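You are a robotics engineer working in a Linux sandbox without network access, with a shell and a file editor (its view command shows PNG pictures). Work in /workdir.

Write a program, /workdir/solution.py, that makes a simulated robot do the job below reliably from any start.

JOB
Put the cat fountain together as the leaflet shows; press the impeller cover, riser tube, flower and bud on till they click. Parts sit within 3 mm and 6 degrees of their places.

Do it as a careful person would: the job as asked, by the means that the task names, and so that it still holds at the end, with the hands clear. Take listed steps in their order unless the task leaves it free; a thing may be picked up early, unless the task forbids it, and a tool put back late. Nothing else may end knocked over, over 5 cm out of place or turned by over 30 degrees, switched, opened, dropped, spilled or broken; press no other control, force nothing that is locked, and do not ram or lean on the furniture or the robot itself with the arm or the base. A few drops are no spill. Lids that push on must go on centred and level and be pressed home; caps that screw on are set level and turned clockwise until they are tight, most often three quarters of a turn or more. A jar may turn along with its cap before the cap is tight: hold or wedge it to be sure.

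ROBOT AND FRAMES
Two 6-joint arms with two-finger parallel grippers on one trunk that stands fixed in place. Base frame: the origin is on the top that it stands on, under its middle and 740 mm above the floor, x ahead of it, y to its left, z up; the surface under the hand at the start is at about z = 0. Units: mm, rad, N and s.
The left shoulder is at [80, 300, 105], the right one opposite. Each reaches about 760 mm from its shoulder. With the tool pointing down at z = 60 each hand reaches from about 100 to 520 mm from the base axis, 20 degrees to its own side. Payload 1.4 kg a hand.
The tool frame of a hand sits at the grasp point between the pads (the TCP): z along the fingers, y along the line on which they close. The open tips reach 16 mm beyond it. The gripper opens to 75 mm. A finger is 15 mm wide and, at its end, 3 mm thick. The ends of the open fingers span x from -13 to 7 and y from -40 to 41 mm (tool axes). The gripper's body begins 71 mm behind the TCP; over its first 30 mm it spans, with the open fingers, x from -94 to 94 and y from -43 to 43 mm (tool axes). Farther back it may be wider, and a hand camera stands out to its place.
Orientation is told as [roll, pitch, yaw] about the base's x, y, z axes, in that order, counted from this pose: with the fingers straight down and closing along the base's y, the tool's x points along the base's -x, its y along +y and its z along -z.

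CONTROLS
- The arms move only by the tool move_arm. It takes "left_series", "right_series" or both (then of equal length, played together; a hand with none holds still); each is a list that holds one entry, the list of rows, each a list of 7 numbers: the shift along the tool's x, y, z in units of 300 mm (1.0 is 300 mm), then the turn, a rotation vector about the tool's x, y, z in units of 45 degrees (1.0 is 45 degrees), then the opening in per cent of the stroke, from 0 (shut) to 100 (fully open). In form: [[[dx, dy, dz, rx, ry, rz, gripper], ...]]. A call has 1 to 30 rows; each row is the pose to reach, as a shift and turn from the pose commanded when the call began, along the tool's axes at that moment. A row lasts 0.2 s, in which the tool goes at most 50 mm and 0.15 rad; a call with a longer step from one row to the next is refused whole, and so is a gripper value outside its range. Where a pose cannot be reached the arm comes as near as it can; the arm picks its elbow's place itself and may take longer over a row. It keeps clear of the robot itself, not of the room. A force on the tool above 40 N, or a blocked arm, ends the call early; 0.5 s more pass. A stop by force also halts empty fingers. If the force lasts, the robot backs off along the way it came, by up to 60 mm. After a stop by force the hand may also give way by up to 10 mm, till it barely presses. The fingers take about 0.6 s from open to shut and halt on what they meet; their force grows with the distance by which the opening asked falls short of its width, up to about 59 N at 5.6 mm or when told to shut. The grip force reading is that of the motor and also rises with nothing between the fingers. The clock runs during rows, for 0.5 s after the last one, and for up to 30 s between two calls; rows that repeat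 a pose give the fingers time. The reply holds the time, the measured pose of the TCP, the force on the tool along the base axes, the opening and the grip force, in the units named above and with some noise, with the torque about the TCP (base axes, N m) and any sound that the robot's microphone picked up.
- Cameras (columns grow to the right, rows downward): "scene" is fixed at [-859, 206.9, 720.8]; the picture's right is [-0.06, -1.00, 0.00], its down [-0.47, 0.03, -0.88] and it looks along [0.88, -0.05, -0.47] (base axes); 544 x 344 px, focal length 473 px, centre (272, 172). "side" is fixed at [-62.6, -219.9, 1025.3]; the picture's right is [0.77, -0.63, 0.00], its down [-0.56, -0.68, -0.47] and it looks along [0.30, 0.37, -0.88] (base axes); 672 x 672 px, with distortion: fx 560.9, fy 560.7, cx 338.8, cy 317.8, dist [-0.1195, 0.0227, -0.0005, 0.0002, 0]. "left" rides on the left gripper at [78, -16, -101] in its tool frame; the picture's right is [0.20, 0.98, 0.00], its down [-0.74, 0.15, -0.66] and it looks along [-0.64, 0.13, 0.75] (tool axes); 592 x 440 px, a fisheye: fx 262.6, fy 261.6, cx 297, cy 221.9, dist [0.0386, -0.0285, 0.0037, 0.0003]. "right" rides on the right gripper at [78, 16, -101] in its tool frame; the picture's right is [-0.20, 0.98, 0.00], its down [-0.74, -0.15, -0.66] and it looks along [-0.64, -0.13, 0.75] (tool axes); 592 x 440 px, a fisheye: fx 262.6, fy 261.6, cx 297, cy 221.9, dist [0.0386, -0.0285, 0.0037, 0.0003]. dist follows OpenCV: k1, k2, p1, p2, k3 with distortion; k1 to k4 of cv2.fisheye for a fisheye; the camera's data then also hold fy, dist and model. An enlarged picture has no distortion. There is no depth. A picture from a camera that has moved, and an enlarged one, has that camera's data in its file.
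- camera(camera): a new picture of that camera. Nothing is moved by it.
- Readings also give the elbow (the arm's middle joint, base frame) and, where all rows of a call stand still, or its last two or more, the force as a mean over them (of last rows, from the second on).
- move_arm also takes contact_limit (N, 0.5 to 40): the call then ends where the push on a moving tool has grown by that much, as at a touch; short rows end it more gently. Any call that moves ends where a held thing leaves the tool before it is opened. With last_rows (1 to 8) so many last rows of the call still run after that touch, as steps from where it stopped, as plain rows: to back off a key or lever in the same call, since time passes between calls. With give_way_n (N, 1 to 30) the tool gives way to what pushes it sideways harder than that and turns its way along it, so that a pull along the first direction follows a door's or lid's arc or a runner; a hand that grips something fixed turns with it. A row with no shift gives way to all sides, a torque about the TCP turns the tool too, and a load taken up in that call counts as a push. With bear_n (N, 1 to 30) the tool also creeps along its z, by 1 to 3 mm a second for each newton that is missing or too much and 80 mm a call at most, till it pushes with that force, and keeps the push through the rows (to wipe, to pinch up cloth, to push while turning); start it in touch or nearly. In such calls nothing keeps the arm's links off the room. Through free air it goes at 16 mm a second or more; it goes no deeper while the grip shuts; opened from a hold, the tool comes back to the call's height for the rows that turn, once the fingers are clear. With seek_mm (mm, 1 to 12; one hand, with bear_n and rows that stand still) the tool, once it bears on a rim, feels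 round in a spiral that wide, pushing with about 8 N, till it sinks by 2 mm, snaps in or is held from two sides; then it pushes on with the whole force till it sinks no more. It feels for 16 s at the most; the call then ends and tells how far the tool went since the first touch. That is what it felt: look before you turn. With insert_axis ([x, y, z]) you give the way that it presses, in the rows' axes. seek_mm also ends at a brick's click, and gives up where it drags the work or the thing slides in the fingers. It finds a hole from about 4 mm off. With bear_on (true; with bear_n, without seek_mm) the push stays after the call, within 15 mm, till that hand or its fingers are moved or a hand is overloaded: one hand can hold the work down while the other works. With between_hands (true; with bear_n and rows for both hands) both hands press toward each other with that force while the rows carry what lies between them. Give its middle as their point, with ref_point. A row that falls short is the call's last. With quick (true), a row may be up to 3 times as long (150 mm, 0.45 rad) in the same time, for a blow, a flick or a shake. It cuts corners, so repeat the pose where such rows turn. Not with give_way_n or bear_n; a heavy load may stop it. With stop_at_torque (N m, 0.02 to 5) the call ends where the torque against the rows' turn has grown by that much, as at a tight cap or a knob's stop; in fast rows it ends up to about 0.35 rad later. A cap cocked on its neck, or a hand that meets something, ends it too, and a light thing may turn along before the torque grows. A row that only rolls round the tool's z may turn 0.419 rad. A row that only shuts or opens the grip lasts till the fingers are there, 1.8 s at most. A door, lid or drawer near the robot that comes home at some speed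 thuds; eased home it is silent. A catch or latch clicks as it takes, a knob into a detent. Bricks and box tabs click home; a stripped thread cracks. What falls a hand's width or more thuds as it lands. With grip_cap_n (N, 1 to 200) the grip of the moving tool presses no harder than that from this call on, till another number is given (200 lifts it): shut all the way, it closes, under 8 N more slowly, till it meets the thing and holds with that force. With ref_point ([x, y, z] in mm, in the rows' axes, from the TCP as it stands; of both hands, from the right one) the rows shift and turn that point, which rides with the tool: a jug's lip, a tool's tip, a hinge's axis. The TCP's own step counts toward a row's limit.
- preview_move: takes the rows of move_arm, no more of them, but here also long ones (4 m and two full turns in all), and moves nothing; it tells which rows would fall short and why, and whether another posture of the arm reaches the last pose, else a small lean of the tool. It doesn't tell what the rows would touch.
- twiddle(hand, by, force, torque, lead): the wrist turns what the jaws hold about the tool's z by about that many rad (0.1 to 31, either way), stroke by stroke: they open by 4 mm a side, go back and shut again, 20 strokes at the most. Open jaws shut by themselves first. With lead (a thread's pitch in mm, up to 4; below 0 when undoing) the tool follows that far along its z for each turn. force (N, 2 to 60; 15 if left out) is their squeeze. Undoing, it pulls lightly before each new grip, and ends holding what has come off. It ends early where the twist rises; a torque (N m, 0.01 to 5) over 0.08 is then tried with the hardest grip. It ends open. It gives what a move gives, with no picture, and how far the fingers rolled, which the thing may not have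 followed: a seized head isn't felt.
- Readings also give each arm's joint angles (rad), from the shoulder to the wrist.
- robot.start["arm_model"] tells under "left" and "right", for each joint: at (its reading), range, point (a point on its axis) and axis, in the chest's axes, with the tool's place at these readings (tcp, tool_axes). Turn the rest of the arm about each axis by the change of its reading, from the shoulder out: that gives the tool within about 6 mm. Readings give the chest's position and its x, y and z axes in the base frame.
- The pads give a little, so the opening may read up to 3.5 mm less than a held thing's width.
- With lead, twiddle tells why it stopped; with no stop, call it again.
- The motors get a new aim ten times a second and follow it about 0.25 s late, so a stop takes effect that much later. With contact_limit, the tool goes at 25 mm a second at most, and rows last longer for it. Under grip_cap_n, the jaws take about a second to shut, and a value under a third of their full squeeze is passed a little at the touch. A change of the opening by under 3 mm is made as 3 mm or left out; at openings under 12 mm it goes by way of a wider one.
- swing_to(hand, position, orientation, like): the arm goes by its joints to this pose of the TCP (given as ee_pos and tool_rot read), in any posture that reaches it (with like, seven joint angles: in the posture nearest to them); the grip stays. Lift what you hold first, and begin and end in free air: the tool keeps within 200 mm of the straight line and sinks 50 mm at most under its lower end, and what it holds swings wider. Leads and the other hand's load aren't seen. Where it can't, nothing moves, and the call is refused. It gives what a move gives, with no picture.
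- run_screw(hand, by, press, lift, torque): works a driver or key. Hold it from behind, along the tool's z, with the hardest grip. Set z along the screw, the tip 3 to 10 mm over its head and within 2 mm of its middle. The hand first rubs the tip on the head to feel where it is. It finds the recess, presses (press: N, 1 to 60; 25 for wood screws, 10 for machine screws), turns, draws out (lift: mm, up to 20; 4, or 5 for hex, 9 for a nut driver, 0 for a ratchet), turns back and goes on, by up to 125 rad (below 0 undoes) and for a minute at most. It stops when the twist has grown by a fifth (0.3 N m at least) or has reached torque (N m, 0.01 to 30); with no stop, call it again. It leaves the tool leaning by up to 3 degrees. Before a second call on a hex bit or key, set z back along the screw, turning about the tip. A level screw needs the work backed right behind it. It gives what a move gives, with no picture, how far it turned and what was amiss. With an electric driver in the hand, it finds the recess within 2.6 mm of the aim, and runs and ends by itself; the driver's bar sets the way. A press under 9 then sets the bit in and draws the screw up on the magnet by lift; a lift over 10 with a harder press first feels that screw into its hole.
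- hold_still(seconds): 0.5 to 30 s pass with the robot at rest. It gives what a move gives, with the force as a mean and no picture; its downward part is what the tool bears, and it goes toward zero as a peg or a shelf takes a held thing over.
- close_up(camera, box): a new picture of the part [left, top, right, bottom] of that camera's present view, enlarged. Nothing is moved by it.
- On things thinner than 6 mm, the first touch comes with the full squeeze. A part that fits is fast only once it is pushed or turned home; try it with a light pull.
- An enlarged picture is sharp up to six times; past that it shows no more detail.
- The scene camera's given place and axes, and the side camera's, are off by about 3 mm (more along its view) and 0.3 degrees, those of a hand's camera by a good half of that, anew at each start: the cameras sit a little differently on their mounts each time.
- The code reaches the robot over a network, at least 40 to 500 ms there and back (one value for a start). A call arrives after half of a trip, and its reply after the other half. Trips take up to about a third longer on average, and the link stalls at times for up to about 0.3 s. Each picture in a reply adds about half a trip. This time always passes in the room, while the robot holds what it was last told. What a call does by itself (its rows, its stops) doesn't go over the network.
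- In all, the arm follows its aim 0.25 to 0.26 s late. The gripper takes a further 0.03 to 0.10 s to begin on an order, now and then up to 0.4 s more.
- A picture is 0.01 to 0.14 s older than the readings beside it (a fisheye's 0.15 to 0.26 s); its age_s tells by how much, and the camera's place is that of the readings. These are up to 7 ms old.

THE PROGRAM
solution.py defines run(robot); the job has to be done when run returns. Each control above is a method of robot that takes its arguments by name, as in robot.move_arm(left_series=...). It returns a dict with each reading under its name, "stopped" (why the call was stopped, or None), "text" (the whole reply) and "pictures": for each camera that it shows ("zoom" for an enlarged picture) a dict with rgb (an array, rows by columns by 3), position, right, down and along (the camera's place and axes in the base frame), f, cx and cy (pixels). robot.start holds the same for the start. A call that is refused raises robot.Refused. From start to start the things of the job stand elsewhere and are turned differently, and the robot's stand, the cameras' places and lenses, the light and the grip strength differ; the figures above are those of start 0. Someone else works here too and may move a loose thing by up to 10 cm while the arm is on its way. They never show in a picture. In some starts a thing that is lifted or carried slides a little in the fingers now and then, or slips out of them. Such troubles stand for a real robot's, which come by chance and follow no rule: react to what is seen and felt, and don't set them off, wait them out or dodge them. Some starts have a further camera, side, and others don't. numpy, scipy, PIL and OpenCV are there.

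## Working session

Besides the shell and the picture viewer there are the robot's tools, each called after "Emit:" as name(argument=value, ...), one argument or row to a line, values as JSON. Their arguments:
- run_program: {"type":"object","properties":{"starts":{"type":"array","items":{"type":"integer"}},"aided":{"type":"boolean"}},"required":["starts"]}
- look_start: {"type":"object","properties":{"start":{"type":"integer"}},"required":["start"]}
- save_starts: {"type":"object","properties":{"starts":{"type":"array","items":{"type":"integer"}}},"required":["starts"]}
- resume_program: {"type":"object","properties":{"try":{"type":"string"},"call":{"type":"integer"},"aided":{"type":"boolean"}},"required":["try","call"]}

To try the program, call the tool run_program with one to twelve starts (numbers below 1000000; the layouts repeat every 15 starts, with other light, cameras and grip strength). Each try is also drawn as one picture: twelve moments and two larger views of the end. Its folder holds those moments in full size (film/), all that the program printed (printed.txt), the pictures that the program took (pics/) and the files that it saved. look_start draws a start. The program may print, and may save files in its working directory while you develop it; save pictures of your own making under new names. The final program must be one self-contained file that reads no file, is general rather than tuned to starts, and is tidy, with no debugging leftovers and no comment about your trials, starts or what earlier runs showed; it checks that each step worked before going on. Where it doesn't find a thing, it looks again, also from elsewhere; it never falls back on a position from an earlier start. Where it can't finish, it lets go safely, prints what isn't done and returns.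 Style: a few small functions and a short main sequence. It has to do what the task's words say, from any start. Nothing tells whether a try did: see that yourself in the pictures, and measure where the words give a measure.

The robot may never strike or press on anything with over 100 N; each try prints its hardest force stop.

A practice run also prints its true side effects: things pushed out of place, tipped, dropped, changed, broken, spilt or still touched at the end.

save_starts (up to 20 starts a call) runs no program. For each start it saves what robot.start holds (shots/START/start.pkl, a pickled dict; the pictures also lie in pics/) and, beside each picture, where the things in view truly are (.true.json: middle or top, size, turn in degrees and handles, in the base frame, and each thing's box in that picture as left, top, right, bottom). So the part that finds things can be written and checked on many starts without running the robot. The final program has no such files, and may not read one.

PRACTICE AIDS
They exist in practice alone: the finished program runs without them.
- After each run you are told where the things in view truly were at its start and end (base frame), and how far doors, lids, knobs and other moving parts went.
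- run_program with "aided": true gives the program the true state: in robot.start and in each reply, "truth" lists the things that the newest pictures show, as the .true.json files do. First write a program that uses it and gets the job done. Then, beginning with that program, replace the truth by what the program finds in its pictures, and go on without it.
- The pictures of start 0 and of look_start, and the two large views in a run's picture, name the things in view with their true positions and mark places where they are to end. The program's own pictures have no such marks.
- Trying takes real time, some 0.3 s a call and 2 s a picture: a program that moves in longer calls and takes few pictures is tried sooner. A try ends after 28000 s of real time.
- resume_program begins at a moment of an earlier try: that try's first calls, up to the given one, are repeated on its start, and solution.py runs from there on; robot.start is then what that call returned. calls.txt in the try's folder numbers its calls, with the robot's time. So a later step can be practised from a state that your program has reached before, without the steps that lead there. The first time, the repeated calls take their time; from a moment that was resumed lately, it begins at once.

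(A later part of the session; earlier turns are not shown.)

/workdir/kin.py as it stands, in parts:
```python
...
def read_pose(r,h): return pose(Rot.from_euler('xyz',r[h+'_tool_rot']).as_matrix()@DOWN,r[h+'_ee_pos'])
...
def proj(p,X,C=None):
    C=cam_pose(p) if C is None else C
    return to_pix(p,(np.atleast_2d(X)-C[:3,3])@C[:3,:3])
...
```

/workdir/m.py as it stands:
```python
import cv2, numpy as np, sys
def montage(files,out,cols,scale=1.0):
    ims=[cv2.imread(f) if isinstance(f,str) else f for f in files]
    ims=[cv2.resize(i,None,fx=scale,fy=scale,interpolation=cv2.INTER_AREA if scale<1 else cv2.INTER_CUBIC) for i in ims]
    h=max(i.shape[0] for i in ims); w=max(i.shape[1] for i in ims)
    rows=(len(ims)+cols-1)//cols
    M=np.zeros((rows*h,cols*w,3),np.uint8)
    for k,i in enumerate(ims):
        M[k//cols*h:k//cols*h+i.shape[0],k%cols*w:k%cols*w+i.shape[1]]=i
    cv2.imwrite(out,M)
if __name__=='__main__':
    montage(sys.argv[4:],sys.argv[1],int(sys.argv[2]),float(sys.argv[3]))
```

```bash
cd /workdir
cat > t11.py <<'E'
from kin import *
from m import montage
L=pickle.load(open('runs/008_start7/grip.pkl','rb'));O=[]
for k,(r,p,ph) in enumerate(L):
    T=read_pose(r,'right');n=750;g=(np.arange(n)+.5)/n*250-125;U,V=np.meshgrid(g,g-90)
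    if k in(0,3): X=np.c_[U.ravel(),0*U.ravel(),V.ravel()]
    else: X=np.c_[0*U.ravel()-20,U.ravel(),V.ravel()]
    uv=(proj(p,X@T[:3,:3].T+T[:3,3])-.5).reshape(n,n,2).astype(np.float32)
    im=np.clip(cv2.remap(p['rgb'][:,:,::-1],uv,None,cv2.INTER_CUBIC)*1.6,0,255).astype(np.uint8)
    for a in range(-120,121,20):
        cv2.putText(im,str(a),(int((a+125)*3)-8,12),0,.35,(0,0,255))
        for b in range(-200,31,20): cv2.circle(im,(int((a+125)*3),int((b+215)*3)),1,(0,0,255),-1);cv2.putText(im,str(b),(0,int((b+215)*3)),0,.35,(0,0,255))
    O.append(im)
montage(O,'v/a.png',2)
E
python3 t11.py
```

```text
(no output)
```

View /workdir/v/a.png

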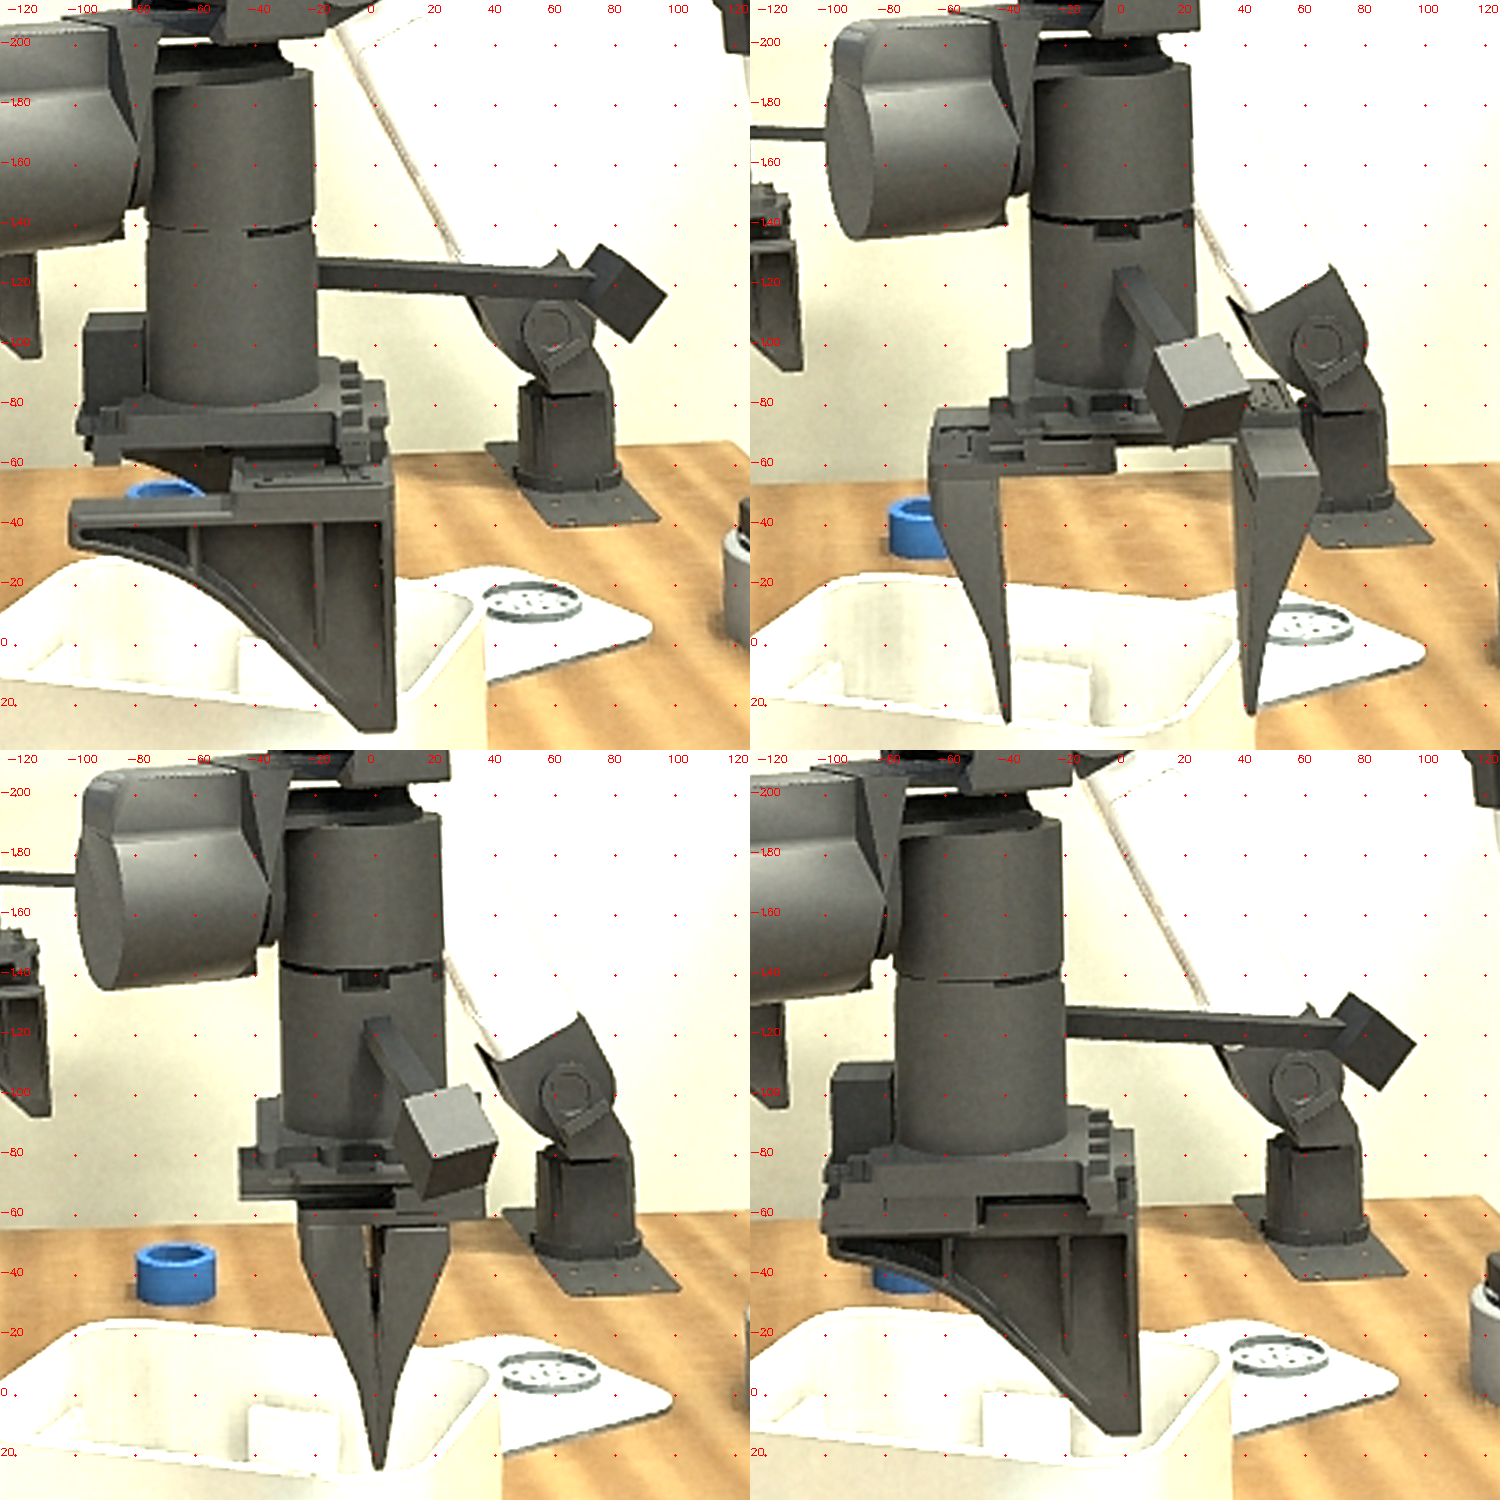

